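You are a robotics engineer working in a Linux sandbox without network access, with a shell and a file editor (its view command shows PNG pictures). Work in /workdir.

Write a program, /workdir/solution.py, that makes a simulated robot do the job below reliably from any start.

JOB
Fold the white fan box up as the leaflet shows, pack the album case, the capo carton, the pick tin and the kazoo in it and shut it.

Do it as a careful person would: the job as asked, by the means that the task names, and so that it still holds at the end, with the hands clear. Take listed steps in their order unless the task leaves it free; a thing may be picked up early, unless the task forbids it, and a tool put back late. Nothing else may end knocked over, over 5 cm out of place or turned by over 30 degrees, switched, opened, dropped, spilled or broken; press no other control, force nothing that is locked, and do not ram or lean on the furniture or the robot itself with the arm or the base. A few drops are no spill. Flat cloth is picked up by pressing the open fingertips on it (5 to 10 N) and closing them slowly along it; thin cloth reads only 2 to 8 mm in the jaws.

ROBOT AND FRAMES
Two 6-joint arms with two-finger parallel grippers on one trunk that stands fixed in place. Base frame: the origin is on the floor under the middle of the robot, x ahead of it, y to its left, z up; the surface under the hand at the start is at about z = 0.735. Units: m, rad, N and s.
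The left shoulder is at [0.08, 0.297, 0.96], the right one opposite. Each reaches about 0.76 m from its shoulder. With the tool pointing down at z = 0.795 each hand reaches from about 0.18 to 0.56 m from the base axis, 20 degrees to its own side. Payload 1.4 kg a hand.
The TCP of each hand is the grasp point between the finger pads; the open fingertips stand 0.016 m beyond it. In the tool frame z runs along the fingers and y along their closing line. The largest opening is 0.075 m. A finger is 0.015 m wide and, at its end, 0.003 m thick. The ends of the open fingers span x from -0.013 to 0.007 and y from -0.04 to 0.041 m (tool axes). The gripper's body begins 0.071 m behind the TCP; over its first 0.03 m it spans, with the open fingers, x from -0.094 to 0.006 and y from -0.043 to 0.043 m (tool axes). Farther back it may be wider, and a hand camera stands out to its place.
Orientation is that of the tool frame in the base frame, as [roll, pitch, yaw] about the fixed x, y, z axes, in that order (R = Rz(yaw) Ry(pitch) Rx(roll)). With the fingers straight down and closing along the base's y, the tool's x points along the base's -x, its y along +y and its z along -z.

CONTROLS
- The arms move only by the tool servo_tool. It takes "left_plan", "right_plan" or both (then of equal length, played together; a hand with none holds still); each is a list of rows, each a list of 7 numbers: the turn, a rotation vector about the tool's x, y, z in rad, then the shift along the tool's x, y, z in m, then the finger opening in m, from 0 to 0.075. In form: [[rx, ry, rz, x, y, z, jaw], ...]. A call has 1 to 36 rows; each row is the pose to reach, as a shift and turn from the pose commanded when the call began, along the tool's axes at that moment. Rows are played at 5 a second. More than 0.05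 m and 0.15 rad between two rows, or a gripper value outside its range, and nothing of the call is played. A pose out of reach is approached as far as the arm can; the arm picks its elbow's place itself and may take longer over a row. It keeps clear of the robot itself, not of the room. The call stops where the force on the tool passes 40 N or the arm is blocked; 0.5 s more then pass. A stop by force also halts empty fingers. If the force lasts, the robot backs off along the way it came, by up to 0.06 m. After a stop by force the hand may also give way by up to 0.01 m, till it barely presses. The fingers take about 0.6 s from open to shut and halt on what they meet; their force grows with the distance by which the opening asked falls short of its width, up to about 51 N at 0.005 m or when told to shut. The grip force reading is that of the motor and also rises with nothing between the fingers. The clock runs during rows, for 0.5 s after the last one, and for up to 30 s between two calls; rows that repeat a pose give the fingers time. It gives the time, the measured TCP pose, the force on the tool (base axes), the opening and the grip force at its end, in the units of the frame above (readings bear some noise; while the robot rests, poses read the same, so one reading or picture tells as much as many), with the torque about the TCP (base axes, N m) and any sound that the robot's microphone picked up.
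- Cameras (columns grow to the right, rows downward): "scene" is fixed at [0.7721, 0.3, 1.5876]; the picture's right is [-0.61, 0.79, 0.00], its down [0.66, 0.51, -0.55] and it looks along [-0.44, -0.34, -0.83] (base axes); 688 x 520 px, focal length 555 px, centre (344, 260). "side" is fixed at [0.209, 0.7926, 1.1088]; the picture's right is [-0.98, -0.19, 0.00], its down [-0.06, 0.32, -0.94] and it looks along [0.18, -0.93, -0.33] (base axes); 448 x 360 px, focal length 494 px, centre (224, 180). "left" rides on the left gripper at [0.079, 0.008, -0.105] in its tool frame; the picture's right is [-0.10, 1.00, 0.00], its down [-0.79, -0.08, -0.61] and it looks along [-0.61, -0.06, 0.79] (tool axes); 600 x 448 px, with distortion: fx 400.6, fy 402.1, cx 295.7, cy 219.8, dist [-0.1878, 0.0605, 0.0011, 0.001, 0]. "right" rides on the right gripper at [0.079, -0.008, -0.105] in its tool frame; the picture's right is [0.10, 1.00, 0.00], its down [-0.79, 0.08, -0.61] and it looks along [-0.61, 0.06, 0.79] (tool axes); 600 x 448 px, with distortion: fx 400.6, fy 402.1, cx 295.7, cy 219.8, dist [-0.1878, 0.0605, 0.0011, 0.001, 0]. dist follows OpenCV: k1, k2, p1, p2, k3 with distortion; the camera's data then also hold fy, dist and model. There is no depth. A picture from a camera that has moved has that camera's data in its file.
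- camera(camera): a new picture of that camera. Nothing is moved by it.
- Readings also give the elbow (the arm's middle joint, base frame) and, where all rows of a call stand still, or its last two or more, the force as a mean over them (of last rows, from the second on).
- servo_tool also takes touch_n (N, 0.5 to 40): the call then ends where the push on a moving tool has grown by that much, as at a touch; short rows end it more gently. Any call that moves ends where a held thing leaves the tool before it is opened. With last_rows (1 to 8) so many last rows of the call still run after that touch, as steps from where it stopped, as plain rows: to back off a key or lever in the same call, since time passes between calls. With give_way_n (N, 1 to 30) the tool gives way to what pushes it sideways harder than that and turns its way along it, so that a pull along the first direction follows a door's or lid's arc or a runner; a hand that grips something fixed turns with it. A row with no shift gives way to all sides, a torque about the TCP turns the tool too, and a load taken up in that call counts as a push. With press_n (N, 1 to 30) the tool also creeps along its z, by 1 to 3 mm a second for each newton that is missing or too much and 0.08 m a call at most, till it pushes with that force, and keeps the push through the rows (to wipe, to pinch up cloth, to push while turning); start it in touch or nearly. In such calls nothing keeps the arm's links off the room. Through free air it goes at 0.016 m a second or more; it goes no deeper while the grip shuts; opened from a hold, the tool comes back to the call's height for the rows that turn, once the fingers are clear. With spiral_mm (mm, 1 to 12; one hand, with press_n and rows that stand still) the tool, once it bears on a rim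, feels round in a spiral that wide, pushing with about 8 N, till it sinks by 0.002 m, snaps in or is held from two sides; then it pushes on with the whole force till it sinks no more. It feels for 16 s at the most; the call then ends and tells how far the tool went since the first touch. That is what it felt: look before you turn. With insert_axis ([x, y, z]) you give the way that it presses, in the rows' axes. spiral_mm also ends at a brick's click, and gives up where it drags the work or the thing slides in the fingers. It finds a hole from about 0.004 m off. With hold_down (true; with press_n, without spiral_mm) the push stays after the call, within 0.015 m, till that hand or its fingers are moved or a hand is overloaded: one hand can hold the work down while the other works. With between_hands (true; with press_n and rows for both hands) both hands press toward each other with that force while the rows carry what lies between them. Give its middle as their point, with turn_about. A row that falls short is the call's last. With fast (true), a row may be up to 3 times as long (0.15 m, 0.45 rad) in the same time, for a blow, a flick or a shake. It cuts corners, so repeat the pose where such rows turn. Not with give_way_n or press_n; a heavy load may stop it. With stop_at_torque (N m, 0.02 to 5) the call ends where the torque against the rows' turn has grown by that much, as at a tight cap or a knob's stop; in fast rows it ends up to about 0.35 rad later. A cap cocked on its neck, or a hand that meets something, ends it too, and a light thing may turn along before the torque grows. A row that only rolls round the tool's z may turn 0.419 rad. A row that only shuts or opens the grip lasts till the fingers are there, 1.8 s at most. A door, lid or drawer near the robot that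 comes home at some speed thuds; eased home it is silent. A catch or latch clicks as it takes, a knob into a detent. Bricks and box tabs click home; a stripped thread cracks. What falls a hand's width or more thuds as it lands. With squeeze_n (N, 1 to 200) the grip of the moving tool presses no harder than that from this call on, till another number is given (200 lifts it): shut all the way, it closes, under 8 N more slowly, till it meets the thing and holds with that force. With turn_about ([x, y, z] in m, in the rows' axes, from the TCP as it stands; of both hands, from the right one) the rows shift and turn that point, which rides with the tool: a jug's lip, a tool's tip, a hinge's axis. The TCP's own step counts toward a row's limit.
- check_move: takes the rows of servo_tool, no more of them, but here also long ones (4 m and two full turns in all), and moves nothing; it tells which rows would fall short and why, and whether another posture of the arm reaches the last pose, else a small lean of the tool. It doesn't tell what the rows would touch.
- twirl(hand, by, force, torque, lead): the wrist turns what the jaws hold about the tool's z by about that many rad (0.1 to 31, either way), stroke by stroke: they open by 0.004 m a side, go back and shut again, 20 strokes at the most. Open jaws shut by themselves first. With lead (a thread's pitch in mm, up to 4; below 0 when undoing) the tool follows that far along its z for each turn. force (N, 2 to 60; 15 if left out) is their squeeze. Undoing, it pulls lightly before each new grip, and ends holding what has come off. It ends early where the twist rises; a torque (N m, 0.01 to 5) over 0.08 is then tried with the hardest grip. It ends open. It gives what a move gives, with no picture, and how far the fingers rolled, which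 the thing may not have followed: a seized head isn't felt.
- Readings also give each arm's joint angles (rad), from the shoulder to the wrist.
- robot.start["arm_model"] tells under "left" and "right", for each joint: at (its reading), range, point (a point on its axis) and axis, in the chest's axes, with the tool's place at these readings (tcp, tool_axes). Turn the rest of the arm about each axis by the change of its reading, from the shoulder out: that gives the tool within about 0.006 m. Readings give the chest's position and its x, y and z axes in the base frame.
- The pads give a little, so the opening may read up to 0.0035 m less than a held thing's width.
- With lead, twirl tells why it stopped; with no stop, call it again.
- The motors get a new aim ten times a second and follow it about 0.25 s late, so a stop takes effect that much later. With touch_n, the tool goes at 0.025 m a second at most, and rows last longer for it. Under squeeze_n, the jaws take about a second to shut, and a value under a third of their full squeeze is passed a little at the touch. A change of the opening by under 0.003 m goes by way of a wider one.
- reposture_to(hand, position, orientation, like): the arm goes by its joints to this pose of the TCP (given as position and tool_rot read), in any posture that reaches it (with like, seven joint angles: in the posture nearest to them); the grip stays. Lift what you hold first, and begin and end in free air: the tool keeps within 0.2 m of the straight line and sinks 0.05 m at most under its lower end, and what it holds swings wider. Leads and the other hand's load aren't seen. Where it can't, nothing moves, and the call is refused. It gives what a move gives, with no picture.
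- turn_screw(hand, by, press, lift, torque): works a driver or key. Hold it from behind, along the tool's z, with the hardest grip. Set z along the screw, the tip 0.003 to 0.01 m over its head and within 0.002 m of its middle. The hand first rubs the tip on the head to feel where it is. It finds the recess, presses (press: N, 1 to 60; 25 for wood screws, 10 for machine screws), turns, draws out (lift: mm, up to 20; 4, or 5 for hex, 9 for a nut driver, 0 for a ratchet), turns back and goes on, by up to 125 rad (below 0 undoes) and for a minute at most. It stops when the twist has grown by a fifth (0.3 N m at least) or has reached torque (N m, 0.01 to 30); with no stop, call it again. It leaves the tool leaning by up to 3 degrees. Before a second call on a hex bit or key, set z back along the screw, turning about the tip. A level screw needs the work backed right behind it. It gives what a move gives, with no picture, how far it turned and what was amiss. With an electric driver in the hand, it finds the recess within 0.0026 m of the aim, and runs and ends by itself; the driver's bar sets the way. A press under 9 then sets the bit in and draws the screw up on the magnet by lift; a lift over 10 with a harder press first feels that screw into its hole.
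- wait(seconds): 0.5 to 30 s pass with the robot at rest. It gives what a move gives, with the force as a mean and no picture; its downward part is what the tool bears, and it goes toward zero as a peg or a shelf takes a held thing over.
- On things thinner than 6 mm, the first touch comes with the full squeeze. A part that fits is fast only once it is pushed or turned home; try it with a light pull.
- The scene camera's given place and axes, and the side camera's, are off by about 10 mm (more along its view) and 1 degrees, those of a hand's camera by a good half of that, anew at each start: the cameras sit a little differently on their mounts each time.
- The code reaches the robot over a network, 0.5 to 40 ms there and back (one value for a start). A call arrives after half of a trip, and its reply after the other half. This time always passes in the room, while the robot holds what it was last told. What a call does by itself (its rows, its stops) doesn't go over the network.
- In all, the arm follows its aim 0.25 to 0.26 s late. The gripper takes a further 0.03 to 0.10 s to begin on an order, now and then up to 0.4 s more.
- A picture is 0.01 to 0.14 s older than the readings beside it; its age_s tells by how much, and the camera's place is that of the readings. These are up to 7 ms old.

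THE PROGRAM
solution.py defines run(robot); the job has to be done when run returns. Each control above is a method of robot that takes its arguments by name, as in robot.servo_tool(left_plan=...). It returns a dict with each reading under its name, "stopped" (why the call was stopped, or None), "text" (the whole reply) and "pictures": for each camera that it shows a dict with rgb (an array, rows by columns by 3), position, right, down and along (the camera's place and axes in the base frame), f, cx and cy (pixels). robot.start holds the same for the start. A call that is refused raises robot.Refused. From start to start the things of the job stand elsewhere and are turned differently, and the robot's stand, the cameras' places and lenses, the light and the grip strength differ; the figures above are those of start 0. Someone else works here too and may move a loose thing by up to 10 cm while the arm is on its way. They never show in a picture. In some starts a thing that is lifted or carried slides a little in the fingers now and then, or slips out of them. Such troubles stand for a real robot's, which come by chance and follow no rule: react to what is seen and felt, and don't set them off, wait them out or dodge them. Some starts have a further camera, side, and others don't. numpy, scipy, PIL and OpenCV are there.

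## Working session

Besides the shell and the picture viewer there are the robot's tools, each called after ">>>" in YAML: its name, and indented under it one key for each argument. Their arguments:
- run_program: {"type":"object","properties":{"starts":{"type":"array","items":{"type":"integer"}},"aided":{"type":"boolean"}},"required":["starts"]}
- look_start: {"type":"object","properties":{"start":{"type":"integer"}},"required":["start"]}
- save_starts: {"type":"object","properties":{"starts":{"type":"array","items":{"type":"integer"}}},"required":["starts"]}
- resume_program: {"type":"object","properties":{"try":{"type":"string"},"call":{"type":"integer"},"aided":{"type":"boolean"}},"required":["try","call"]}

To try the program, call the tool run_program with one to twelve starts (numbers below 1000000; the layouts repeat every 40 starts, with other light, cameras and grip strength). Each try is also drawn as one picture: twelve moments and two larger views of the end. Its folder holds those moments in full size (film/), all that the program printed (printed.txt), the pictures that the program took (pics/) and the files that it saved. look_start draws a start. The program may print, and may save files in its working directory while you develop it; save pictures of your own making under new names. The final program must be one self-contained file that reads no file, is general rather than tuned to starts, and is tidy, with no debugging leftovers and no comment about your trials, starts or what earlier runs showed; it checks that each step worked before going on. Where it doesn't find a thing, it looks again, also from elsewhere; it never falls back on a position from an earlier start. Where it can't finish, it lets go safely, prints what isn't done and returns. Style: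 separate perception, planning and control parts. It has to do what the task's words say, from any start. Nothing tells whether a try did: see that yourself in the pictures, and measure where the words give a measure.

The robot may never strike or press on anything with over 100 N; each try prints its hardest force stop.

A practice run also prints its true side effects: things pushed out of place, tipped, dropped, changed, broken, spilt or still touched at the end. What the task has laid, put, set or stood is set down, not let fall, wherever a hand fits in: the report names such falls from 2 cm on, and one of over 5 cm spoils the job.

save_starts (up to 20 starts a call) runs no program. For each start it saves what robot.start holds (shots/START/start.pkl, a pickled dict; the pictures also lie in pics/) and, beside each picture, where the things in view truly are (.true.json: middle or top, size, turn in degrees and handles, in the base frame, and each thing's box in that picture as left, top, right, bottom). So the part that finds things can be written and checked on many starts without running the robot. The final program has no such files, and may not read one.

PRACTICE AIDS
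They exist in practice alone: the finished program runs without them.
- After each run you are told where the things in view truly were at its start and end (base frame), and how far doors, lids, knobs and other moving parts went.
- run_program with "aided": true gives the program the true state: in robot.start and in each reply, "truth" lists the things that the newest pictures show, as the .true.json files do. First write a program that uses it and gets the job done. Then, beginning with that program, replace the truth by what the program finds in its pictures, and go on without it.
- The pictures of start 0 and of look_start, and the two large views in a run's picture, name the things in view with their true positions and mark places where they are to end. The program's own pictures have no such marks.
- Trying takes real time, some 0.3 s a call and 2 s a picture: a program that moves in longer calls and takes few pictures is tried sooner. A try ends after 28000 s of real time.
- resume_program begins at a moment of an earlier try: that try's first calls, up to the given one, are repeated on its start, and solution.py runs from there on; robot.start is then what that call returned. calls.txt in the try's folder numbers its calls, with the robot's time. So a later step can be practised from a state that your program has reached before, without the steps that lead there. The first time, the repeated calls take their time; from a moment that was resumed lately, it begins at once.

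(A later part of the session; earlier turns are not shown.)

>>> run_program:
  starts: [1,3,4,5,6,9,10,13]
  aided: true

```text
start 1: the program ran to its end; ended at 166 s after 56 calls; force stops 0; side effects: none; picture: runs/091_start1/film.png
truly, at the start (base frame, m): white fan box middle [0.456, -0.089, 0.736], turned -164.0 degrees; album case middle [0.408, 0.248, 0.754], turned -84.0 degrees; white fan box inside top [0.456, -0.09, 0.738], turned -164.0 degrees; capo carton middle [0.483, 0.257, 0.755], turned -81.0 degrees; pick tin middle [0.33, 0.238, 0.753], turned -87.0 degrees; kazoo middle [0.553, 0.265, 0.756], turned -87.0 degrees; white fan box right front ear middle [0.312, -0.018, 0.736], turned to -0.0 degrees (shut 90.0, open 0.0); white fan box right side middle [0.342, -0.122, 0.736], turned to 0.0 degrees (shut 90.0, open 0.0); white fan box front wall middle [0.426, 0.015, 0.736], turned to -0.0 degrees (shut 90.0, open 0.0); white fan box wall top middle [0.417, 0.044, 0.736], turned to -0.0 degrees (shut 90.0, open 0.0); white fan box inner wall middle [0.409, 0.072, 0.736], turned to -0.0 degrees (shut 90.0, open 0.0); white fan box right back ear middle [0.373, -0.225, 0.736], turned to 0.0 degrees (shut 90.0, open 0.0); goods board middle [0.441, 0.252, 0.739], turned -83.0 degrees; white fan box back wall middle [0.486, -0.193, 0.736], turned to -0.0 degrees (shut 90.0, open 0.0); white fan box left front ear middle [0.539, 0.048, 0.736], turned to -0.0 degrees (shut 90.0, open 0.0); white fan box left side middle [0.569, -0.055, 0.736], turned to 0.0 degrees (shut 90.0, open 0.0)
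truly, at the end (base frame, m): white fan box middle [0.361, -0.136, 0.736], turned -165.0 degrees; album case middle [0.408, 0.248, 0.754], turned -84.0 degrees; white fan box inside top [0.361, -0.138, 0.738], turned -165.0 degrees; capo carton middle [0.483, 0.257, 0.755], turned -81.0 degrees; pick tin middle [0.33, 0.238, 0.753], turned -87.0 degrees; kazoo middle [0.553, 0.265, 0.756], turned -87.0 degrees; white fan box left side middle [0.47, -0.106, 0.752], turned to 36.4 degrees (shut 90.0, open 0.0); white fan box left back ear middle [0.498, -0.21, 0.752], turned to 0.1 degrees (shut 90.0, open 0.0); white fan box left front ear middle [0.441, -0.003, 0.752], turned to -0.0 degrees (shut 90.0, open 0.0); white fan box back wall middle [0.389, -0.24, 0.736], turned to -0.0 degrees (shut 90.0, open 0.0); white fan box front wall middle [0.332, -0.031, 0.737], turned to 0.2 degrees (shut 90.0, open 0.0); white fan box left lid wing middle [0.521, -0.315, 0.737], turned to 0.1 degrees (shut 90.0, open 0.0); white fan box wall top middle [0.325, -0.003, 0.737], turned to -0.0 degrees (shut 90.0, open 0.0); white fan box lid middle [0.416, -0.34, 0.736], turned to 0.0 degrees (shut 90.0, open 0.0); white fan box inner wall middle [0.317, 0.026, 0.737], turned to -0.0 degrees (shut 90.0, open 0.0); white fan box right side middle [0.247, -0.167, 0.737], turned to 0.1 degrees (shut 90.0, open 0.0)
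truly, parts that move: white fan box right front ear turns from 90 (shut) to 0 (open) degrees: -0 at the start, -0 to -0 on the way, -0 at the end; white fan box right side turns from 90 (shut) to 0 (open) degrees: 0 at the start, 0 to 0.1 on the way, 0.1 at the end; white fan box front wall turns from 90 (shut) to 0 (open) degrees: -0 at the start, -0 to 0.3 on the way, 0.2 at the end; white fan box wall top turns from 90 (shut) to 0 (open) degrees: -0 at the start, -0 to -0 on the way, -0 at the end; white fan box inner wall turns from 90 (shut) to 0 (open) degrees: -0 at the start, -0 to -0 on the way, -0 at the end; white fan box right back ear turns from 90 (shut) to 0 (open) degrees: 0 at the start, 0 to 0.1 on the way, 0.1 at the end; white fan box back wall turns from 90 (shut) to 0 (open) degrees: -0 at the start, -0 to 0.1 on the way, -0 at the end; white fan box left front ear turns from 90 (shut) to 0 (open) degrees: -0 at the start, -0 to -0 on the way, -0 at the end

start 3: the program ran to its end; ended at 777 s after 286 calls; force stops 0; side effects: none; picture: runs/091_start3/film.png
truly, at the start (base frame, m): white fan box middle [0.347, -0.075, 0.736], turned 145.0 degrees; album case middle [0.359, 0.218, 0.754], turned -88.0 degrees; white fan box inside top [0.346, -0.076, 0.738], turned 145.0 degrees; capo carton middle [0.434, 0.222, 0.755], turned -85.0 degrees; pick tin middle [0.281, 0.213, 0.753], turned -91.0 degrees; kazoo middle [0.504, 0.227, 0.756], turned -91.0 degrees; white fan box back wall middle [0.285, -0.163, 0.736], turned to -0.0 degrees (shut 90.0, open 0.0); white fan box right side middle [0.251, -0.007, 0.736], turned to 0.0 degrees (shut 90.0, open 0.0); white fan box front wall middle [0.41, 0.014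, 0.736], turned to -0.0 degrees (shut 90.0, open 0.0); white fan box left side middle [0.444, -0.143, 0.736], turned to -0.0 degrees (shut 90.0, open 0.0); white fan box right back ear middle [0.189, -0.095, 0.736], turned to 0.0 degrees (shut 90.0, open 0.0); goods board middle [0.393, 0.22, 0.739], turned -87.0 degrees; white fan box wall top middle [0.427, 0.038, 0.736], turned to -0.0 degrees (shut 90.0, open 0.0); white fan box right front ear middle [0.313, 0.081, 0.736], turned to -0.0 degrees (shut 90.0, open 0.0); white fan box left back ear middle [0.382, -0.23, 0.736], turned to 0.0 degrees (shut 90.0, open 0.0); white fan box left front ear middle [0.506, -0.055, 0.736], turned to -0.0 degrees (shut 90.0, open 0.0)
truly, at the end (base frame, m): white fan box middle [0.413, -0.11, 0.775], turned -162.0 degrees; album case middle [0.359, 0.218, 0.754], turned -88.0 degrees; white fan box inside top [0.414, -0.112, 0.776], turned -162.0 degrees; capo carton middle [0.434, 0.223, 0.755], turned -85.0 degrees; pick tin middle [0.281, 0.214, 0.753], turned -91.0 degrees; kazoo middle [0.504, 0.227, 0.756], turned -91.0 degrees; white fan box left lid wing middle [0.576, -0.272, 0.748], turned to 33.7 degrees (shut 90.0, open 0.0); white fan box lid middle [0.476, -0.301, 0.737], turned to -0.4 degrees (shut 90.0, open 0.0); white fan box left back ear middle [0.499, -0.171, 0.76], turned to 82.6 degrees (shut 90.0, open 0.0); white fan box lid flap middle [0.507, -0.395, 0.737], turned to 0.6 degrees (shut 90.0, open 0.0); white fan box back wall middle [0.444, -0.203, 0.737], turned to 28.6 degrees (shut 90.0, open 0.0); white fan box left side middle [0.504, -0.093, 0.799], turned to 88.7 degrees (shut 90.0, open 0.0); white fan box right lid wing middle [0.393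, -0.332, 0.757], turned to 85.8 degrees (shut 90.0, open 0.0); white fan box right back ear middle [0.38, -0.21, 0.76], turned to 82.6 degrees (shut 90.0, open 0.0); white fan box left front ear middle [0.455, -0.037, 0.836], turned to 89.6 degrees (shut 90.0, open 0.0); white fan box wall top middle [0.399, -0.068, 0.86], turned to 80.7 degrees (shut 90.0, open 0.0)
truly, parts that move: white fan box back wall turns from 90 (shut) to 0 (open) degrees: -0 at the start, -1.5 to 86.7 on the way, 28.6 at the end; white fan box right side turns from 90 (shut) to 0 (open) degrees: 0 at the start, 0 to 131.7 on the way, 88.7 at the end; white fan box front wall turns from 90 (shut) to 0 (open) degrees: -0 at the start, -0.1 to 90.5 on the way, 89.5 at the end; white fan box left side turns from 90 (shut) to 0 (open) degrees: -0 at the start, -0 to 129.7 on the way, 88.7 at the end; white fan box right back ear turns from 90 (shut) to 0 (open) degrees: 0 at the start, -0.7 to 141.1 on the way, 82.6 at the end; white fan box wall top turns from 90 (shut) to 0 (open) degrees: -0 at the start, -0.1 to 107.1 on the way, 80.7 at the end; white fan box right front ear turns from 90 (shut) to 0 (open) degrees: -0 at the start, -0 to 142.3 on the way, 89.6 at the end; white fan box left back ear turns from 90 (shut) to 0 (open) degrees: 0 at the start, 0 to 138.8 on the way, 82.6 at the end

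start 4: the program ran to its end; ended at 628 s after 235 calls; force stops 0; side effects: none; picture: runs/091_start4/film.png
truly, at the start (base frame, m): white fan box middle [0.381, -0.185, 0.736], turned 138.0 degrees; album case middle [0.356, 0.17, 0.754], turned -91.0 degrees; white fan box inside top [0.38, -0.186, 0.738], turned 138.0 degrees; capo carton middle [0.432, 0.17, 0.755], turned -88.0 degrees; pick tin middle [0.278, 0.17, 0.753], turned -95.0 degrees; kazoo middle [0.502, 0.17, 0.756], turned -94.0 degrees; white fan box right side middle [0.293, -0.106, 0.736], turned to 0.0 degrees (shut 90.0, open 0.0); white fan box front wall middle [0.453, -0.104, 0.736], turned to -0.0 degrees (shut 90.0, open 0.0); white fan box back wall middle [0.309, -0.266, 0.736], turned to -0.0 degrees (shut 90.0, open 0.0); goods board middle [0.39, 0.17, 0.739], turned -90.0 degrees; white fan box right front ear middle [0.365, -0.026, 0.736], turned to -0.0 degrees (shut 90.0, open 0.0); white fan box wall top middle [0.473, -0.082, 0.736], turned to -0.0 degrees (shut 90.0, open 0.0); white fan box right back ear middle [0.221, -0.186, 0.736], turned to 0.0 degrees (shut 90.0, open 0.0); white fan box left side middle [0.469, -0.263, 0.736], turned to -0.0 degrees (shut 90.0, open 0.0); white fan box inner wall middle [0.493, -0.06, 0.736], turned to 0.0 degrees (shut 90.0, open 0.0); white fan box left front ear middle [0.541, -0.183, 0.736], turned to -0.0 degrees (shut 90.0, open 0.0)
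truly, at the end (base frame, m): white fan box middle [0.402, -0.111, 0.78], turned -156.0 degrees; album case middle [0.356, 0.17, 0.754], turned -91.0 degrees; white fan box inside top [0.403, -0.113, 0.78], turned -156.0 degrees; capo carton middle [0.432, 0.17, 0.755], turned -88.0 degrees; pick tin middle [0.278, 0.17, 0.753], turned -95.0 degrees; kazoo middle [0.502, 0.17, 0.756], turned -94.0 degrees; white fan box right lid wing middle [0.389, -0.339, 0.745], turned to 23.5 degrees (shut 90.0, open 0.0); white fan box lid middle [0.484, -0.292, 0.737], turned to -0.2 degrees (shut 90.0, open 0.0); white fan box right back ear middle [0.379, -0.213, 0.76], turned to 83.8 degrees (shut 90.0, open 0.0); white fan box lid flap middle [0.525, -0.382, 0.737], turned to 0.5 degrees (shut 90.0, open 0.0); white fan box back wall middle [0.442, -0.198, 0.737], turned to 32.2 degrees (shut 90.0, open 0.0); white fan box right side middle [0.324, -0.161, 0.802], turned to 88.6 degrees (shut 90.0, open 0.0); white fan box left back ear middle [0.494, -0.161, 0.76], turned to 84.5 degrees (shut 90.0, open 0.0); white fan box left lid wing middle [0.583, -0.251, 0.737], turned to 0.9 degrees (shut 90.0, open 0.0); white fan box right front ear middle [0.324, -0.089, 0.844], turned to 89.6 degrees (shut 90.0, open 0.0); white fan box wall top middle [0.387, -0.076, 0.867], turned to 78.4 degrees (shut 90.0, open 0.0)
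truly, parts that move: white fan box right side turns from 90 (shut) to 0 (open) degrees: 0 at the start, 0 to 127.7 on the way, 88.6 at the end; white fan box front wall turns from 90 (shut) to 0 (open) degrees: -0 at the start, -0.5 to 90.5 on the way, 89.6 at the end; white fan box back wall turns from 90 (shut) to 0 (open) degrees: -0 at the start, -0.2 to 85.1 on the way, 32.2 at the end; white fan box right front ear turns from 90 (shut) to 0 (open) degrees: -0 at the start, -0.3 to 141.3 on the way, 89.6 at the end; white fan box wall top turns from 90 (shut) to 0 (open) degrees: -0 at the start, -0.2 to 107.6 on the way, 78.4 at the end; white fan box right back ear turns from 90 (shut) to 0 (open) degrees: 0 at the start, -0.1 to 144.3 on the way, 83.8 at the end; white fan box left side turns from 90 (shut) to 0 (open) degrees: -0 at the start, -0 to 130.2 on the way, 89.4 at the end; white fan box inner wall turns from 90 (shut) to 0 (open) degrees: 0 at the start, 0 to 108.9 on the way, 100.7 at the end

start 5: the program ran to its end; ended at 819 s after 316 calls; force stops 1, the hardest at 47 N; side effects: none; picture: runs/091_start5/film.png
truly, at the start (base frame, m): white fan box middle [0.381, -0.148, 0.736], turned -152.0 degrees; album case middle [0.356, 0.17, 0.754], turned -91.0 degrees; white fan box inside top [0.381, -0.149, 0.738], turned -152.0 degrees; capo carton middle [0.432, 0.17, 0.755], turned -88.0 degrees; pick tin middle [0.278, 0.17, 0.753], turned -95.0 degrees; kazoo middle [0.502, 0.17, 0.756], turned -94.0 degrees; white fan box front wall middle [0.329, -0.053, 0.736], turned to -0.0 degrees (shut 90.0, open 0.0); white fan box wall top middle [0.315, -0.026, 0.736], turned to -0.0 degrees (shut 90.0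, open 0.0); white fan box inner wall middle [0.301, -0.001, 0.736], turned to -0.0 degrees (shut 90.0, open 0.0); white fan box right front ear middle [0.226, -0.11, 0.736], turned to -0.0 degrees (shut 90.0, open 0.0); white fan box right side middle [0.277, -0.204, 0.736], turned to 0.0 degrees (shut 90.0, open 0.0); white fan box left front ear middle [0.433, 0.003, 0.736], turned to -0.0 degrees (shut 90.0, open 0.0); white fan box left side middle [0.484, -0.092, 0.736], turned to 0.0 degrees (shut 90.0, open 0.0); white fan box back wall middle [0.432, -0.243, 0.736], turned to -0.0 degrees (shut 90.0, open 0.0); white fan box right back ear middle [0.328, -0.299, 0.736], turned to 0.0 degrees (shut 90.0, open 0.0); white fan box left back ear middle [0.535, -0.186, 0.736], turned to 0.0 degrees (shut 90.0, open 0.0)
truly, at the end (base frame, m): white fan box middle [0.362, -0.153, 0.736], turned -150.0 degrees; album case middle [0.356, 0.17, 0.754], turned -91.0 degrees; white fan box inside top [0.362, -0.154, 0.738], turned -150.0 degrees; capo carton middle [0.432, 0.17, 0.755], turned -88.0 degrees; pick tin middle [0.278, 0.17, 0.753], turned -95.0 degrees; kazoo middle [0.502, 0.17, 0.756], turned -94.0 degrees; white fan box right lid wing middle [0.381, -0.361, 0.816], turned to 88.4 degrees (shut 90.0, open 0.0); white fan box right back ear middle [0.348, -0.254, 0.764], turned to 84.7 degrees (shut 90.0, open 0.0); white fan box lid flap middle [0.504, -0.399, 0.841], turned to 0.7 degrees (shut 90.0, open 0.0); white fan box lid middle [0.46, -0.323, 0.796], turned to -1.6 degrees (shut 90.0, open 0.0); white fan box right side middle [0.282, -0.199, 0.763], turned to 88.7 degrees (shut 90.0, open 0.0); white fan box back wall middle [0.414, -0.244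, 0.749], turned to 28.5 degrees (shut 90.0, open 0.0); white fan box left lid wing middle [0.54, -0.271, 0.815], turned to 66.7 degrees (shut 90.0, open 0.0); white fan box left back ear middle [0.455, -0.191, 0.763], turned to 86.1 degrees (shut 90.0, open 0.0); goods board middle [0.39, 0.17, 0.739], turned -90.0 degrees; white fan box wall top middle [0.322, -0.085, 0.79], turned to 80.7 degrees (shut 90.0, open 0.0)
truly, parts that move: white fan box front wall turns from 90 (shut) to 0 (open) degrees: -0 at the start, -1 to 90.5 on the way, 89.5 at the end; white fan box wall top turns from 90 (shut) to 0 (open) degrees: -0 at the start, -0.1 to 105 on the way, 80.7 at the end; white fan box inner wall turns from 90 (shut) to 0 (open) degrees: -0 at the start, -0 to 108.7 on the way, 98.5 at the end; white fan box right front ear turns from 90 (shut) to 0 (open) degrees: -0 at the start, -0 to 138.9 on the way, 89.6 at the end; white fan box right side turns from 90 (shut) to 0 (open) degrees: 0 at the start, 0 to 129.7 on the way, 88.7 at the end; white fan box left front ear turns from 90 (shut) to 0 (open) degrees: -0 at the start, -0.2 to 128.4 on the way, 89.6 at the end; white fan box left side turns from 90 (shut) to 0 (open) degrees: 0 at the start, 0 to 131.7 on the way, 90.6 at the end; white fan box back wall turns from 90 (shut) to 0 (open) degrees: -0 at the start, -1.4 to 82 on the way, 28.5 at the end
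EXC Unfinished("the box can't be found") ['step:75', 'insist:33', 'tried:72', 'stand_panel_up:76', 'bend:54', 'look:143', 'find_box:163']

start 6: the program ran to its end; ended at 157 s after 55 calls; force stops 0; side effects: none; picture: runs/091_start6/film.png
truly, at the start (base frame, m): white fan box middle [0.452, -0.175, 0.736], turned -179.0 degrees; album case middle [0.406, 0.12, 0.754], turned -91.0 degrees; white fan box inside top [0.452, -0.177, 0.738], turned -179.0 degrees; capo carton middle [0.482, 0.12, 0.755], turned -88.0 degrees; pick tin middle [0.328, 0.12, 0.753], turned -95.0 degrees; kazoo middle [0.552, 0.12, 0.756], turned -94.0 degrees; white fan box right side middle [0.334, -0.178, 0.736], turned to 0.0 degrees (shut 90.0, open 0.0); white fan box right front ear middle [0.332, -0.071, 0.736], turned to -0.0 degrees (shut 90.0, open 0.0); white fan box right back ear middle [0.337, -0.286, 0.736], turned to 0.0 degrees (shut 90.0, open 0.0); white fan box front wall middle [0.45, -0.067, 0.736], turned to -0.0 degrees (shut 90.0, open 0.0); white fan box back wall middle [0.455, -0.284, 0.736], turned to -0.0 degrees (shut 90.0, open 0.0); white fan box wall top middle [0.449, -0.037, 0.736], turned to -0.0 degrees (shut 90.0, open 0.0); white fan box inner wall middle [0.448, -0.008, 0.736], turned to -0.0 degrees (shut 90.0, open 0.0); white fan box left side middle [0.57, -0.173, 0.736], turned to 0.0 degrees (shut 90.0, open 0.0); white fan box right lid wing middle [0.35, -0.392, 0.736], turned to 0.0 degrees (shut 90.0, open 0.0); white fan box left front ear middle [0.568, -0.065, 0.736], turned to -0.0 degrees (shut 90.0, open 0.0)
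truly, at the end (base frame, m): white fan box middle [0.383, -0.189, 0.736], turned -178.0 degrees; album case middle [0.406, 0.12, 0.754], turned -91.0 degrees; white fan box inside top [0.383, -0.191, 0.738], turned -178.0 degrees; capo carton middle [0.482, 0.12, 0.755], turned -88.0 degrees; pick tin middle [0.328, 0.12, 0.753], turned -95.0 degrees; kazoo middle [0.552, 0.12, 0.756], turned -94.0 degrees; white fan box left side middle [0.498, -0.186, 0.75], turned to 29.7 degrees (shut 90.0, open 0.0); white fan box left back ear middle [0.501, -0.293, 0.75], turned to 0.1 degrees (shut 90.0, open 0.0); white fan box left front ear middle [0.494, -0.078, 0.75], turned to 0.0 degrees (shut 90.0, open 0.0); white fan box back wall middle [0.387, -0.298, 0.737], turned to 0.0 degrees (shut 90.0, open 0.0); white fan box front wall middle [0.38, -0.081, 0.737], turned to 0.1 degrees (shut 90.0, open 0.0); box leaflet middle [0.715, -0.208, 0.868], turned -89.0 degrees; white fan box left lid wing middle [0.497, -0.4, 0.737], turned to 0.2 degrees (shut 90.0, open 0.0); white fan box wall top middle [0.379, -0.051, 0.737], turned to -0.0 degrees (shut 90.0, open 0.0); white fan box inner wall middle [0.378, -0.022, 0.737], turned to -0.0 degrees (shut 90.0, open 0.0); white fan box lid middle [0.39, -0.4, 0.737], turned to -0.0 degrees (shut 90.0, open 0.0)
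truly, parts that move: white fan box right side turns from 90 (shut) to 0 (open) degrees: 0 at the start, 0 to 0.1 on the way, 0.1 at the end; white fan box right front ear turns from 90 (shut) to 0 (open) degrees: -0 at the start, -0 to -0 on the way, -0 at the end; white fan box right back ear turns from 90 (shut) to 0 (open) degrees: 0 at the start, 0 to 0.1 on the way, 0.1 at the end; white fan box front wall turns from 90 (shut) to 0 (open) degrees: -0 at the start, -0 to 0.2 on the way, 0.1 at the end; white fan box back wall turns from 90 (shut) to 0 (open) degrees: -0 at the start, -0 to 0.1 on the way, 0 at the end; white fan box wall top turns from 90 (shut) to 0 (open) degrees: -0 at the start, -0 to -0 on the way, -0 at the end; white fan box inner wall turns from 90 (shut) to 0 (open) degrees: -0 at the start, -0 to -0 on the way, -0 at the end; white fan box left side turns from 90 (shut) to 0 (open) degrees: 0 at the start, 0 to 58.6 on the way, 29.7 at the end

start 9: the program ran to its end; ended at 357 s after 158 calls; force stops 0; side effects: none; picture: runs/091_start9/film.png
truly, at the start (base frame, m): white fan box middle [0.396, -0.139, 0.736], turned -170.0 degrees; album case middle [0.406, 0.27, 0.754], turned -91.0 degrees; white fan box inside top [0.396, -0.14, 0.738], turned -170.0 degrees; capo carton middle [0.482, 0.27, 0.755], turned -88.0 degrees; pick tin middle [0.328, 0.27, 0.753], turned -94.0 degrees; kazoo middle [0.552, 0.27, 0.756], turned -94.0 degrees; white fan box right front ear middle [0.261, -0.053, 0.736], turned to -0.0 degrees (shut 90.0, open 0.0); white fan box front wall middle [0.377, -0.032, 0.736], turned to -0.0 degrees (shut 90.0, open 0.0); white fan box wall top middle [0.372, -0.002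, 0.736], turned to -0.0 degrees (shut 90.0, open 0.0); white fan box right side middle [0.279, -0.159, 0.736], turned to 0.0 degrees (shut 90.0, open 0.0); white fan box inner wall middle [0.367, 0.026, 0.736], turned to -0.0 degrees (shut 90.0, open 0.0); white fan box right back ear middle [0.298, -0.265, 0.736], turned to 0.0 degrees (shut 90.0, open 0.0); goods board middle [0.44, 0.27, 0.739], turned -90.0 degrees; white fan box left front ear middle [0.493, -0.012, 0.736], turned to -0.0 degrees (shut 90.0, open 0.0); white fan box back wall middle [0.415, -0.245, 0.736], turned to -0.0 degrees (shut 90.0, open 0.0); white fan box left side middle [0.512, -0.118, 0.736], turned to 0.0 degrees (shut 90.0, open 0.0)
truly, at the end (base frame, m): white fan box middle [0.405, -0.175, 0.736], turned -173.0 degrees; album case middle [0.406, 0.27, 0.754], turned -91.0 degrees; white fan box inside top [0.405, -0.177, 0.738], turned -173.0 degrees; capo carton middle [0.482, 0.27, 0.755], turned -88.0 degrees; pick tin middle [0.328, 0.27, 0.753], turned -94.0 degrees; kazoo middle [0.552, 0.27, 0.756], turned -94.0 degrees; white fan box right side middle [0.293, -0.189, 0.752], turned to 35.0 degrees (shut 90.0, open 0.0); white fan box right back ear middle [0.305, -0.295, 0.752], turned to 0.2 degrees (shut 90.0, open 0.0); white fan box right front ear middle [0.28, -0.082, 0.752], turned to 0.2 degrees (shut 90.0, open 0.0); white fan box back wall middle [0.418, -0.283, 0.737], turned to 0.1 degrees (shut 90.0, open 0.0); white fan box front wall middle [0.392, -0.068, 0.737], turned to 0.2 degrees (shut 90.0, open 0.0); white fan box wall top middle [0.389, -0.038, 0.737], turned to -0.0 degrees (shut 90.0, open 0.0); white fan box right lid wing middle [0.324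, -0.401, 0.737], turned to 0.2 degrees (shut 90.0, open 0.0); white fan box left side middle [0.502, -0.164, 0.762], turned to 76.4 degrees (shut 90.0, open 0.0); white fan box inner wall middle [0.386, -0.009, 0.737], turned to -0.0 degrees (shut 90.0, open 0.0); white fan box left back ear middle [0.515, -0.271, 0.762], turned to -0.1 degrees (shut 90.0, open 0.0)
truly, parts that move: white fan box right front ear turns from 90 (shut) to 0 (open) degrees: -0 at the start, -0 to 0.3 on the way, 0.2 at the end; white fan box front wall turns from 90 (shut) to 0 (open) degrees: -0 at the start, -0 to 0.3 on the way, 0.2 at the end; white fan box wall top turns from 90 (shut) to 0 (open) degrees: -0 at the start, -0 to -0 on the way, -0 at the end; white fan box right side turns from 90 (shut) to 0 (open) degrees: 0 at the start, 0 to 67.4 on the way, 35 at the end; white fan box inner wall turns from 90 (shut) to 0 (open) degrees: -0 at the start, -0 to -0 on the way, -0 at the end; white fan box right back ear turns from 90 (shut) to 0 (open) degrees: 0 at the start, 0 to 0.2 on the way, 0.2 at the end; white fan box left front ear turns from 90 (shut) to 0 (open) degrees: -0 at the start, -0.1 to -0 on the way, -0.1 at the end; white fan box back wall turns from 90 (shut) to 0 (open) degrees: -0 at the start, -0.1 to 0.3 on the way, 0.1 at the end

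start 10: the program ran to its end; ended at 810 s after 307 calls; force stops 0; side effects: none; picture: runs/091_start10/film.png
truly, at the start (base frame, m): white fan box middle [0.348, -0.158, 0.736], turned 162.0 degrees; album case middle [0.358, 0.159, 0.754], turned -92.0 degrees; white fan box inside top [0.348, -0.16, 0.738], turned 162.0 degrees; capo carton middle [0.434, 0.157, 0.755], turned -89.0 degrees; pick tin middle [0.28, 0.16, 0.753], turned -95.0 degrees; kazoo middle [0.504, 0.156, 0.756], turned -95.0 degrees; goods board middle [0.392, 0.158, 0.739], turned -91.0 degrees; white fan box right side middle [0.236, -0.123, 0.736], turned to 0.0 degrees (shut 90.0, open 0.0); white fan box right front ear middle [0.268, -0.02, 0.736], turned to -0.0 degrees (shut 90.0, open 0.0); white fan box right back ear middle [0.203, -0.225, 0.736], turned to 0.0 degrees (shut 90.0, open 0.0); white fan box front wall middle [0.381, -0.055, 0.736], turned to -0.0 degrees (shut 90.0, open 0.0); white fan box inner wall middle [0.399, 0.002, 0.736], turned to -0.0 degrees (shut 90.0, open 0.0); white fan box wall top middle [0.39, -0.026, 0.736], turned to -0.0 degrees (shut 90.0, open 0.0); white fan box back wall middle [0.316, -0.261, 0.736], turned to -0.0 degrees (shut 90.0, open 0.0); white fan box left side middle [0.461, -0.194, 0.736], turned to 0.0 degrees (shut 90.0, open 0.0); white fan box left front ear middle [0.493, -0.091, 0.736], turned to -0.0 degrees (shut 90.0, open 0.0)
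truly, at the end (base frame, m): white fan box middle [0.379, -0.163, 0.736], turned 160.0 degrees; album case middle [0.358, 0.159, 0.754], turned -92.0 degrees; white fan box inside top [0.379, -0.165, 0.738], turned 160.0 degrees; capo carton middle [0.434, 0.157, 0.755], turned -89.0 degrees; pick tin middle [0.28, 0.16, 0.753], turned -95.0 degrees; kazoo middle [0.504, 0.156, 0.756], turned -95.0 degrees; white fan box lid flap middle [0.279, -0.435, 0.829], turned to 0.2 degrees (shut 90.0, open 0.0); white fan box right lid wing middle [0.229, -0.315, 0.81], turned to 87.1 degrees (shut 90.0, open 0.0); white fan box lid middle [0.31, -0.35, 0.79], turned to -2.4 degrees (shut 90.0, open 0.0); white fan box left lid wing middle [0.394, -0.376, 0.81], turned to 90.3 degrees (shut 90.0, open 0.0); white fan box back wall middle [0.343, -0.262, 0.748], turned to 25.9 degrees (shut 90.0, open 0.0); white fan box right back ear middle [0.292, -0.218, 0.764], turned to 82.3 degrees (shut 90.0, open 0.0); white fan box left back ear middle [0.41, -0.261, 0.763], turned to 83.6 degrees (shut 90.0, open 0.0); white fan box right side middle [0.293, -0.131, 0.763], turned to 88.7 degrees (shut 90.0, open 0.0); white fan box left side middle [0.465, -0.195, 0.763], turned to 89.6 degrees (shut 90.0, open 0.0); goods board middle [0.392, 0.158, 0.739], turned -91.0 degrees
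truly, parts that move: white fan box right side turns from 90 (shut) to 0 (open) degrees: 0 at the start, 0 to 130.1 on the way, 88.7 at the end; white fan box right front ear turns from 90 (shut) to 0 (open) degrees: -0 at the start, -1.3 to 141.1 on the way, 89.6 at the end; white fan box right back ear turns from 90 (shut) to 0 (open) degrees: 0 at the start, -0.3 to 144.4 on the way, 82.3 at the end; white fan box front wall turns from 90 (shut) to 0 (open) degrees: -0 at the start, -0.9 to 90.5 on the way, 89.6 at the end; white fan box inner wall turns from 90 (shut) to 0 (open) degrees: -0 at the start, -0 to 108.6 on the way, 99.5 at the end; white fan box wall top turns from 90 (shut) to 0 (open) degrees: -0 at the start, -0.2 to 102.8 on the way, 79.6 at the end; white fan box back wall turns from 90 (shut) to 0 (open) degrees: -0 at the start, -8.6 to 79.7 on the way, 25.9 at the end; white fan box left side turns from 90 (shut) to 0 (open) degrees: 0 at the start, 0 to 131.3 on the way, 89.6 at the end
EXC Unfinished("the box can't be found") ['step:75', 'insist:33', 'tried:72', 'stand_panel_up:76', 'lift:15', 'ready:82', 'get_ready:106', 'look:143', 'find_box:163']

start 13: the program ran to its end; ended at 838 s after 326 calls; force stops 2, the hardest at 40 N; side effects: fan box roll is still touched; picture: runs/091_start13/film.png
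truly, at the start (base frame, m): white fan box middle [0.327, -0.197, 0.736], turned 156.0 degrees; album case middle [0.356, 0.125, 0.754], turned -93.0 degrees; white fan box inside top [0.327, -0.199, 0.738], turned 156.0 degrees; capo carton middle [0.432, 0.123, 0.755], turned -90.0 degrees; pick tin middle [0.278, 0.127, 0.753], turned -96.0 degrees; kazoo middle [0.502, 0.121, 0.756], turned -96.0 degrees; goods board middle [0.39, 0.124, 0.739], turned -92.0 degrees; white fan box right front ear middle [0.263, -0.051, 0.736], turned to -0.0 degrees (shut 90.0, open 0.0); white fan box inner wall middle [0.395, -0.044, 0.736], turned to -0.0 degrees (shut 90.0, open 0.0); white fan box front wall middle [0.371, -0.098, 0.736], turned to -0.0 degrees (shut 90.0, open 0.0); white fan box right side middle [0.219, -0.15, 0.736], turned to -0.0 degrees (shut 90.0, open 0.0); white fan box wall top middle [0.383, -0.071, 0.736], turned to -0.0 degrees (shut 90.0, open 0.0); white fan box back wall middle [0.284, -0.296, 0.736], turned to -0.0 degrees (shut 90.0, open 0.0); white fan box left side middle [0.435, -0.245, 0.736], turned to -0.0 degrees (shut 90.0, open 0.0); white fan box left front ear middle [0.479, -0.147, 0.736], turned to -0.0 degrees (shut 90.0, open 0.0); white fan box right back ear middle [0.176, -0.248, 0.736], turned to 0.0 degrees (shut 90.0, open 0.0)
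truly, at the end (base frame, m): white fan box middle [0.569, 0.028, 0.77], turned 139.0 degrees; album case middle [0.356, 0.125, 0.754], turned -93.0 degrees; white fan box inside top [0.568, 0.027, 0.77], turned 139.0 degrees; capo carton middle [0.432, 0.123, 0.755], turned -90.0 degrees; pick tin middle [0.278, 0.127, 0.753], turned -96.0 degrees; kazoo middle [0.501, 0.122, 0.756], turned -95.0 degrees; white fan box wall top middle [0.606, 0.067, 0.848], turned to 81.8 degrees (shut 90.0, open 0.0); white fan box right front ear middle [0.565, 0.116, 0.825], turned to 89.6 degrees (shut 90.0, open 0.0); white fan box front wall middle [0.614, 0.077, 0.824], turned to 89.5 degrees (shut 90.0, open 0.0); white fan box inner wall middle [0.61, 0.072, 0.823], turned to 97.3 degrees (shut 90.0, open 0.0); white fan box left front ear middle [0.659, 0.033, 0.821], turned to 89.6 degrees (shut 90.0, open 0.0); white fan box right side middle [0.494, 0.08, 0.797], turned to 89.8 degrees (shut 90.0, open 0.0); white fan box left side middle [0.633, -0.04, 0.791], turned to 88.8 degrees (shut 90.0, open 0.0); teal band t-shirt middle [0.705, 0.171, 0.771], its own corners (two of the hem, then the upper outer ends) [[0.626, 0.172, 0.737], [0.698, 0.183, 0.737], [0.752, 0.079, 0.736], [0.65, 0.255, 0.736]], the middle of its top edge [0.787, 0.159, 0.74], 19% lying open; white fan box right back ear middle [0.466, 0.005, 0.767], turned to 84.9 degrees (shut 90.0, open 0.0); white fan box left back ear middle [0.56, -0.078, 0.763], turned to 83.4 degrees (shut 90.0, open 0.0)
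truly, parts that move: white fan box right front ear turns from 90 (shut) to 0 (open) degrees: -0 at the start, -0.1 to 139.6 on the way, 89.6 at the end; white fan box inner wall turns from 90 (shut) to 0 (open) degrees: -0 at the start, -0 to 108.5 on the way, 97.3 at the end; white fan box front wall turns from 90 (shut) to 0 (open) degrees: -0 at the start, -0.6 to 90.5 on the way, 89.5 at the end; white fan box right side turns from 90 (shut) to 0 (open) degrees: -0 at the start, -0 to 130.9 on the way, 89.8 at the end; white fan box wall top turns from 90 (shut) to 0 (open) degrees: -0 at the start, -0.1 to 107 on the way, 81.8 at the end; white fan box back wall turns from 90 (shut) to 0 (open) degrees: -0 at the start, -0.2 to 87.9 on the way, 30.9 at the end; white fan box left side turns from 90 (shut) to 0 (open) degrees: -0 at the start, -0 to 131.5 on the way, 88.8 at the end; white fan box left front ear turns from 90 (shut) to 0 (open) degrees: -0 at the start, -0 to 139.4 on the way, 89.6 at the end
```

```bash
cd /workdir; ls runs | tail -8; for R in $(ls runs | tail -8); do echo "== $R"; tail -4 runs/$R/trace.txt | cut -c1-200; done
```

```text
091_start1
091_start10
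091_start13
091_start3
091_start4
091_start5
091_start6
091_start9
== 091_start1
 [52] r box [ 360 -141   14] e[-4.1 -5.8 -1.1] FS=24/25
 [56] r box [ 357 -141   14] e[-4.5 -5.3 -0.6] FS=36/36
impatient
end @ 56
== 091_start10
 [292] r LOST box [ 361 -142   11] e[-18.6  22.4  31.5] T=27/0 BW=0/26
 [294] sc+r LOST box [ 361 -142   11] e[-18.6  22.4  31.5] 
EXC Unfinished("the box can't be found") ['step:75', 'insist:33', 'tried:72', 'stand_panel_up:76', 'lift:15', 'ready:82', 'get_ready:106', 'look:143', 'find_box:163']
end @ 307
== 091_start13
 [324] sc+l LOST box [553   4 -41] e[-19.8 -28.2  -0.2] T=0/22 BW=34/9
 [326] sc+l box [565  16 -43] e[ -7.5 -17.   -1.7] T=30/22 BW=0/9
impatient
end @ 326
== 091_start3
 [272] r box [ 408 -113   18] e[-7.4 -8.7 -1.8] fw=19/8
 [286] r box [ 403 -111   16] e[-6.7 -9.7 -1.9] fw=32/34
impatient
end @ 286
== 091_start4
 [231] r box [ 396 -105   24] e[-1.9 -5.  -0.5] nw=10/9
 [235] r box [ 396 -104   24] e[-1.1 -4.7 -0.5] nw=24/24
impatient
end @ 235
== 091_start5
 [301] r LOST box [ 362 -145   31] e[0.6 8.3 1.3] T=32/16 BW=0/13 fw=65/67
 [303] sc+r LOST box [ 362 -145   31] e[0.  8.1 1.3] T=32/0 BW=0/29
EXC Unfinished("the box can't be found") ['step:75', 'insist:33', 'tried:72', 'stand_panel_up:76', 'bend:54', 'look:143', 'find_box:163']
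end @ 316
== 091_start6
 [51] r box [ 381 -192    1] e[-5.6 -2.9 -0.2] FS=24/25
 [55] r box [ 378 -192    1] e[-5.1 -3.4 -0.7] FS=30/30
impatient
end @ 55
== 091_start9
  carry to [ 395. -170.    0.]
 [158] r box [ 407 -166    8] e[2.2 8.5 0.9] NS=35/35
impatient
end @ 158
```

```bash
cd /workdir; for s in 1 6 9; do echo "== $s"; cut -c1-150 runs/091_start$s/trace.txt | grep -v "box \[[^]]*\] e\[[^]]*\] $" | tail -32; done; sed -n '/^class EdgeTaker/,/^class Overfolder/p;/^class Lifter/,/^class Overfolder/p' src/i_styles.py | head -5; grep -n "^class" src/i_styles.py
```

```text
== 1
far wall @25 t44
  carry to [ 370. -145.   20.]
   Lifter-r(f1 l0)
 [48] r box [ 365 -139   13] e[-4.6 -5.2 -0.5] FS=11/12
 [52] r box [ 360 -141   14] e[-4.1 -5.8 -1.1] FS=24/25
 [56] r box [ 357 -141   14] e[-4.5 -5.3 -0.6] FS=36/36
impatient
end @ 56
== 6
far wall @25 t44
  carry to [ 395. -195.    0.]
   Lifter-r(f1 l0)
 [38] r box [ 403 -192    0] e[-6.4 -3.4 -0.3] FS=4/5
 [43] r box [ 392 -193    0] e[-5.2 -3.  -0.7] FS=10/10
 [51] r box [ 381 -192    1] e[-5.6 -2.9 -0.2] FS=24/25
 [55] r box [ 378 -192    1] e[-5.1 -3.4 -0.7] FS=30/30
impatient
end @ 55
== 9
far wall @25 t45
   Lifter-r(f-1 l0)
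 [32] r box [ 400 -135   11] e[4.1 3.8 0.8] FS=6/6
 [36] r box [ 395 -137   11] e[4.6 4.2 1. ] FS=18/18
 [40] r box [ 392 -139   11] e[3.4 3.9 0.8] FS=31/31
   Bender-r(f-1 l0)
 [46] r box [ 394 -138   11] e[3.6 3.  1. ] FS=77/78
near wall @46 t126
  carry to [ 395. -170.    0.]
   Lifter-r(f1 l0)
  carry to [ 395. -170.    0.]
  carry to [ 395. -170.    0.]
  carry to [ 395. -170.    0.]
  carry to [ 395. -170.    0.]
  carry to [ 395. -170.    0.]
  carry to [ 395. -170.    0.]
  carry to [ 395. -170.    0.]
  carry to [ 395. -170.    0.]
 [110] r box [ 416 -166    8] e[3.  8.1 0.8] NS=12/12
  carry to [ 395. -170.    0.]
  carry to [ 395. -170.    0.]
  carry to [ 395. -170.    0.]
  carry to [ 395. -170.    0.]
 [134] r box [ 408 -167    8] e[2.2 8.  0.9] NS=26/25
  carry to [ 395. -170.    0.]
  carry to [ 395. -170.    0.]
  carry to [ 395. -170.    0.]
  carry to [ 395. -170.    0.]
 [158] r box [ 407 -166    8] e[2.2 8.5 0.9] NS=35/35
impatient
end @ 158
class Lifter(Folder):
    """Lifts a panel a little by the friction of its edge on the outer finger."""
    PRESS, PULL, SQUEEZE = 19, 7, 12

    def touch_edge(self):
10:class Part:
27:class Looker(Part):
42:class StancePart(Part):
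51:class Folder(StancePart):
79:class Lifter(Folder):
141:class Bender(Folder):
164:class Overfolder(Folder):
206:class Presser(Part):
233:class Sweeper(Part):
295:class Pincher(StancePart):
321:class WallHolder(Pincher):
341:class FrontWorker(StancePart):
356:class Scooper(FrontWorker):
378:class Creaser(FrontWorker):
412:class Seater(FrontWorker):
437:class Roller(Seater):
475:class TopPresser(StancePart):
499:class Tilter(StancePart):
526:class Leveller(StancePart):
544:class LidPusher(StancePart):
580:class Tucker(TopPresser):
598:class Handler(StancePart):
```

```bash
cd /workdir; for s in 3 4 5 10 13; do echo "== $s"; cut -c1-130 runs/091_start$s/trace.txt | grep -v "box \[[^]]*\] e\[[^]]*\] $" | sed -n '/^back wall/,$p' | grep -v "^   [A-Z]" | sed 's/  */ /g'; done; for s in 3 4 5 10 13; do grep "^[a-z].* @" runs/091_start$s/trace.txt | sed 's/ t[0-9]*$//' | tr '\n' ';'; echo; done
```

```text
== 3
back wall @197 t526
 [201] l+r box [ 404 -122 9] e[-11.3 -5.8 -1.8] WT=82/82 IW=98/98 nfe=90/90
 [208] sc+r box [ 408 -126 9] e[-8.2 -7.8 -1.7] T=37/37
near wing @208 t556
 [224] r box [ 410 -115 18] e[ -7.7 -10. -1.5] T=33/33 nw=6/6
 [230] r box [ 410 -115 19] e[ -7.2 -10.7 -2.4] nw=20/21
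 [234] r box [ 410 -115 19] e[ -6.2 -11.6 -2.5] nw=33/32
 [240] r box [ 411 -117 18] e[ -8.2 -11.1 -1.6] nw=66/67
 [248] r box [ 412 -117 18] e[ -7.3 -11.6 -2.6] nw=86/86
far wing @248 t663
 [257] r box [ 409 -116 18] e[-7.8 -9.8 -1.5] fw=12/0
 [262] r box [ 409 -115 19] e[-8.7 -9.6 -1.3] fw=13/3
 [267] r box [ 408 -116 18] e[ -7. -12.2 -2.2] fw=11/7
 [272] r box [ 408 -113 18] e[-7.4 -8.7 -1.8] fw=19/8
 [286] r box [ 403 -111 16] e[-6.7 -9.7 -1.9] fw=32/34
impatient
end @ 286
== 4
back wall @183 t493
 [187] l+r box [ 400 -117 -1] e[-6.9 -1. -0.7] WT=82/80 IW=98/99
 [194] sc+r box [ 400 -123 2] e[-1.7 -2.6 -0.2] T=37/36 fbe=80/85
near wing @194 t520
 [224] r box [ 397 -108 20] e[-1.3 -4.4 -1.2] T=33/33
 [231] r box [ 396 -105 24] e[-1.9 -5. -0.5] nw=10/9
 [235] r box [ 396 -104 24] e[-1.1 -4.7 -0.5] nw=24/24
impatient
end @ 235
== 5
back wall @227 t573
 [231] l+r box [ 406 -208 -24] e[-0.6 9.4 1.4] WT=82/80 IW=98/99
 [238] sc+r box [ 406 -209 -24] e[-0.7 7.8 1.2] T=34/34 fbe=83/87
near wing @238 t602
 carry to [ 370. -145. 30.]
 [245] r box [ 370 -148 30] e[-1.9 7.4 0.8] FS=93/91
 [254] r box [ 368 -146 33] e[-2.1 5.8 1.1] nw=11/13
 [260] r box [ 369 -146 33] e[-1.4 5.6 0.2] nw=26/27
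 [264] r box [ 368 -145 33] e[-2.7 6.1 0.4] nw=37/37
 [272] r box [ 369 -147 33] e[-1.9 5.8 0.3] nw=67/66
 [280] r box [ 367 -148 34] e[-3.6 4.6 0.7] nw=89/89
far wing @280 t718
 [287] r box [ 364 -146 33] e[-4. 6.1 0.7] fw=12/14
 [291] r box [ 362 -146 32] e[-3.8 6.6 1.1] fw=23/25
 [295] r box [ 362 -145 31] e[-2.7 6.3 0.3] fw=35/37
 [301] r LOST box [ 362 -145 31] e[0.6 8.3 1.3] T=32/16 BW=0/13 fw=65/67
 [303] sc+r LOST box [ 362 -145 31] e[0. 8.1 1.3] T=32/0 BW=0/29
EXC Unfinished("the box can't be found") ['step:75', 'insist:33', 'tried:72', 'stand_panel_up:76', 'bend:54', 'look:143', 'find_bo
end @ 316
== 10
back wall @202 t528
 [206] l+r box [ 394 -145 0] e[-15.4 -4.7 -0.8] WT=82/80 IW=98/99 nfe=90/90
 [213] sc+r LOST box [ 394 -145 0] e[-3.5 7.5 -7.8] T=36/34 fbe=78/86
near wing @215 t554
 [224] r box [ 384 -155 12] e[-11. -8.3 -1.4] T=32/31
 [232] r box [ 385 -148 17] e[-10.8 -9.2 -1.3] nw=13/13
 [238] r box [ 385 -149 17] e[-11. -10.2 -1.2] nw=26/26
 [242] r box [ 384 -150 17] e[-11. -9.6 -1.3] nw=36/36
 [250] r box [ 386 -151 16] e[ -8.6 -10. -1.9] nw=65/67
 [257] r box [ 385 -152 16] e[-10.2 -11.1 -1.8] nw=87/88
far wing @257 t675
 [264] r box [ 379 -147 13] e[-12. -11.1 -1.6] T=27/28 fw=11/13
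 [268] r box [ 374 -145 12] e[-12.4 -11. -1.7] fw=21/24
 [272] r box [ 370 -142 12] e[-13.3 -9.9 -1.4] fbe=79/84 fw=29/31
 [274] ['lift:24'] stopped in row 13 (right hand): the held thing left the tool; the commanded pose is now the measured one
 [277] r box [ 365 -142 11] e[-13.7 -9.7 -1.2] fw=54/56
 [283] r box [ 362 -141 10] e[-12.9 -9.1 -1.9] fw=65/67
 [290] r box [ 361 -142 11] e[-14.1 -9.3 -0.5] T=27/15 BW=0/12 fw=89/90
flap @290 t784
 [292] r LOST box [ 361 -142 11] e[-18.6 22.4 31.5] T=27/0 BW=0/26
EXC Unfinished("the box can't be found") ['step:75', 'insist:33', 'tried:72', 'stand_panel_up:76', 'lift:15', 'ready:82', 'get_rea
end @ 307
== 13
back wall @202 t534
 [206] l+r box [ 415 -176 -11] e[-4.7 -0.4 -1.6] WT=82/82 IW=98/98 nfe=90/90
 [213] sc+r box [ 415 -180 -11] e[-4.9 -3.7 -1.6] T=37/38
near wing @213 t564
 carry to [520. -20. -40.]
 [227] r box [524 -21 -38] e[-4. -7.5 -1.4] nw=12/12
 [231] r box [526 -21 -38] e[-4. -6.8 -1.7] nw=22/21
 [235] r box [527 -21 -37] e[-4.2 -7.6 -1.4] nw=33/32
 [241] r box [532 -21 -38] e[-4.5 -5.1 -0.6] T=31/31 nw=65/66
 [254] r box [531 -19 -37] e[-4.8 -5.2 -0.9] nw=87/88
far wing @254 t670
 [259] ['lift_flat:40'] stopped in row 12 (right hand): the force on the tool passed its limit at 40 N (the readings are from aft
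 interrupted: stopped in row 12 (right hand): the force on the tool passed
 [263] sc+l+r box [533 -16 -39] e[-3.2 -6. -0.6] fw=10/11 nw=83/88
 [269] r box [534 -13 -40] e[-2.6 -5.4 -0.6] fw=24/25
 [273] r box [535 -12 -40] e[-2.1 -6.3 -1.2] fw=37/38
 [281] r box [536 -5 -41] e[ 1.6 -4. -2. ] fw=64/66
 [288] r box [534 -6 -40] e[-0.5 -5.4 -1.5] fw=89/90
flap @288 t752
 [290] r box [532 -7 -41] e[-2.3 -6.2 -1.6] nw=79/87
 [295] r box [542 2 -40] e[-3. -6.3 -1.4] F=11/11
 [299] r box [541 2 -40] e[-4.4 -6.3 -1.3] F=25/26 nw=76/87
 [303] r box [541 2 -40] e[-4.4 -6.5 -1.1] F=37/37
 [311] r box [543 3 -40] e[-2.1 -6.1 -1. ] F=65/66
tray @311 t816
 [317] sc+l box [553 5 -41] e[-12.6 -19.7 -1.1] T=31/23 BW=0/8
 [321] sc+l box [553 4 -41] e[-13. -21.1 -1.2] nbe=81/85 nw=81/87
 [324] sc+l LOST box [553 4 -41] e[-19.8 -28.2 -0.2] T=0/22 BW=34/9
 [326] sc+l box [565 16 -43] e[ -7.5 -17. -1.7] T=30/22 BW=0/9
impatient
end @ 326
far wall @25;near wall @50;near back ear @89;far back ear @100;far front ear @110;near front ear @129;front wall @140;wall top @153;inner wall @176;back wall @197;near wing @208;far wing @248;end @ 286;
far wall @25;near wall @46;near back ear @69;far back ear @86;far front ear @96;near front ear @108;front wall @119;wall top @132;inner wall @155;back wall @183;near wing @194;end @ 235;
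far wall @25;near wall @50;near back ear @104;far back ear @115;far front ear @133;near front ear @144;front wall @155;wall top @188;inner wall @203;back wall @227;near wing @238;far wing @280;end @ 316;
far wall @25;near wall @46;near back ear @82;far back ear @103;far front ear @113;near front ear @125;front wall @136;wall top @149;inner wall @172;back wall @202;near wing @215;far wing @257;flap @290;end @ 307;
far wall @25;near wall @51;near back ear @80;far back ear @91;far front ear @101;near front ear @113;front wall @124;wall top @137;inner wall @159;back wall @202;near wing @213;far wing @254;flap @288;tray @311;end @ 326;
```

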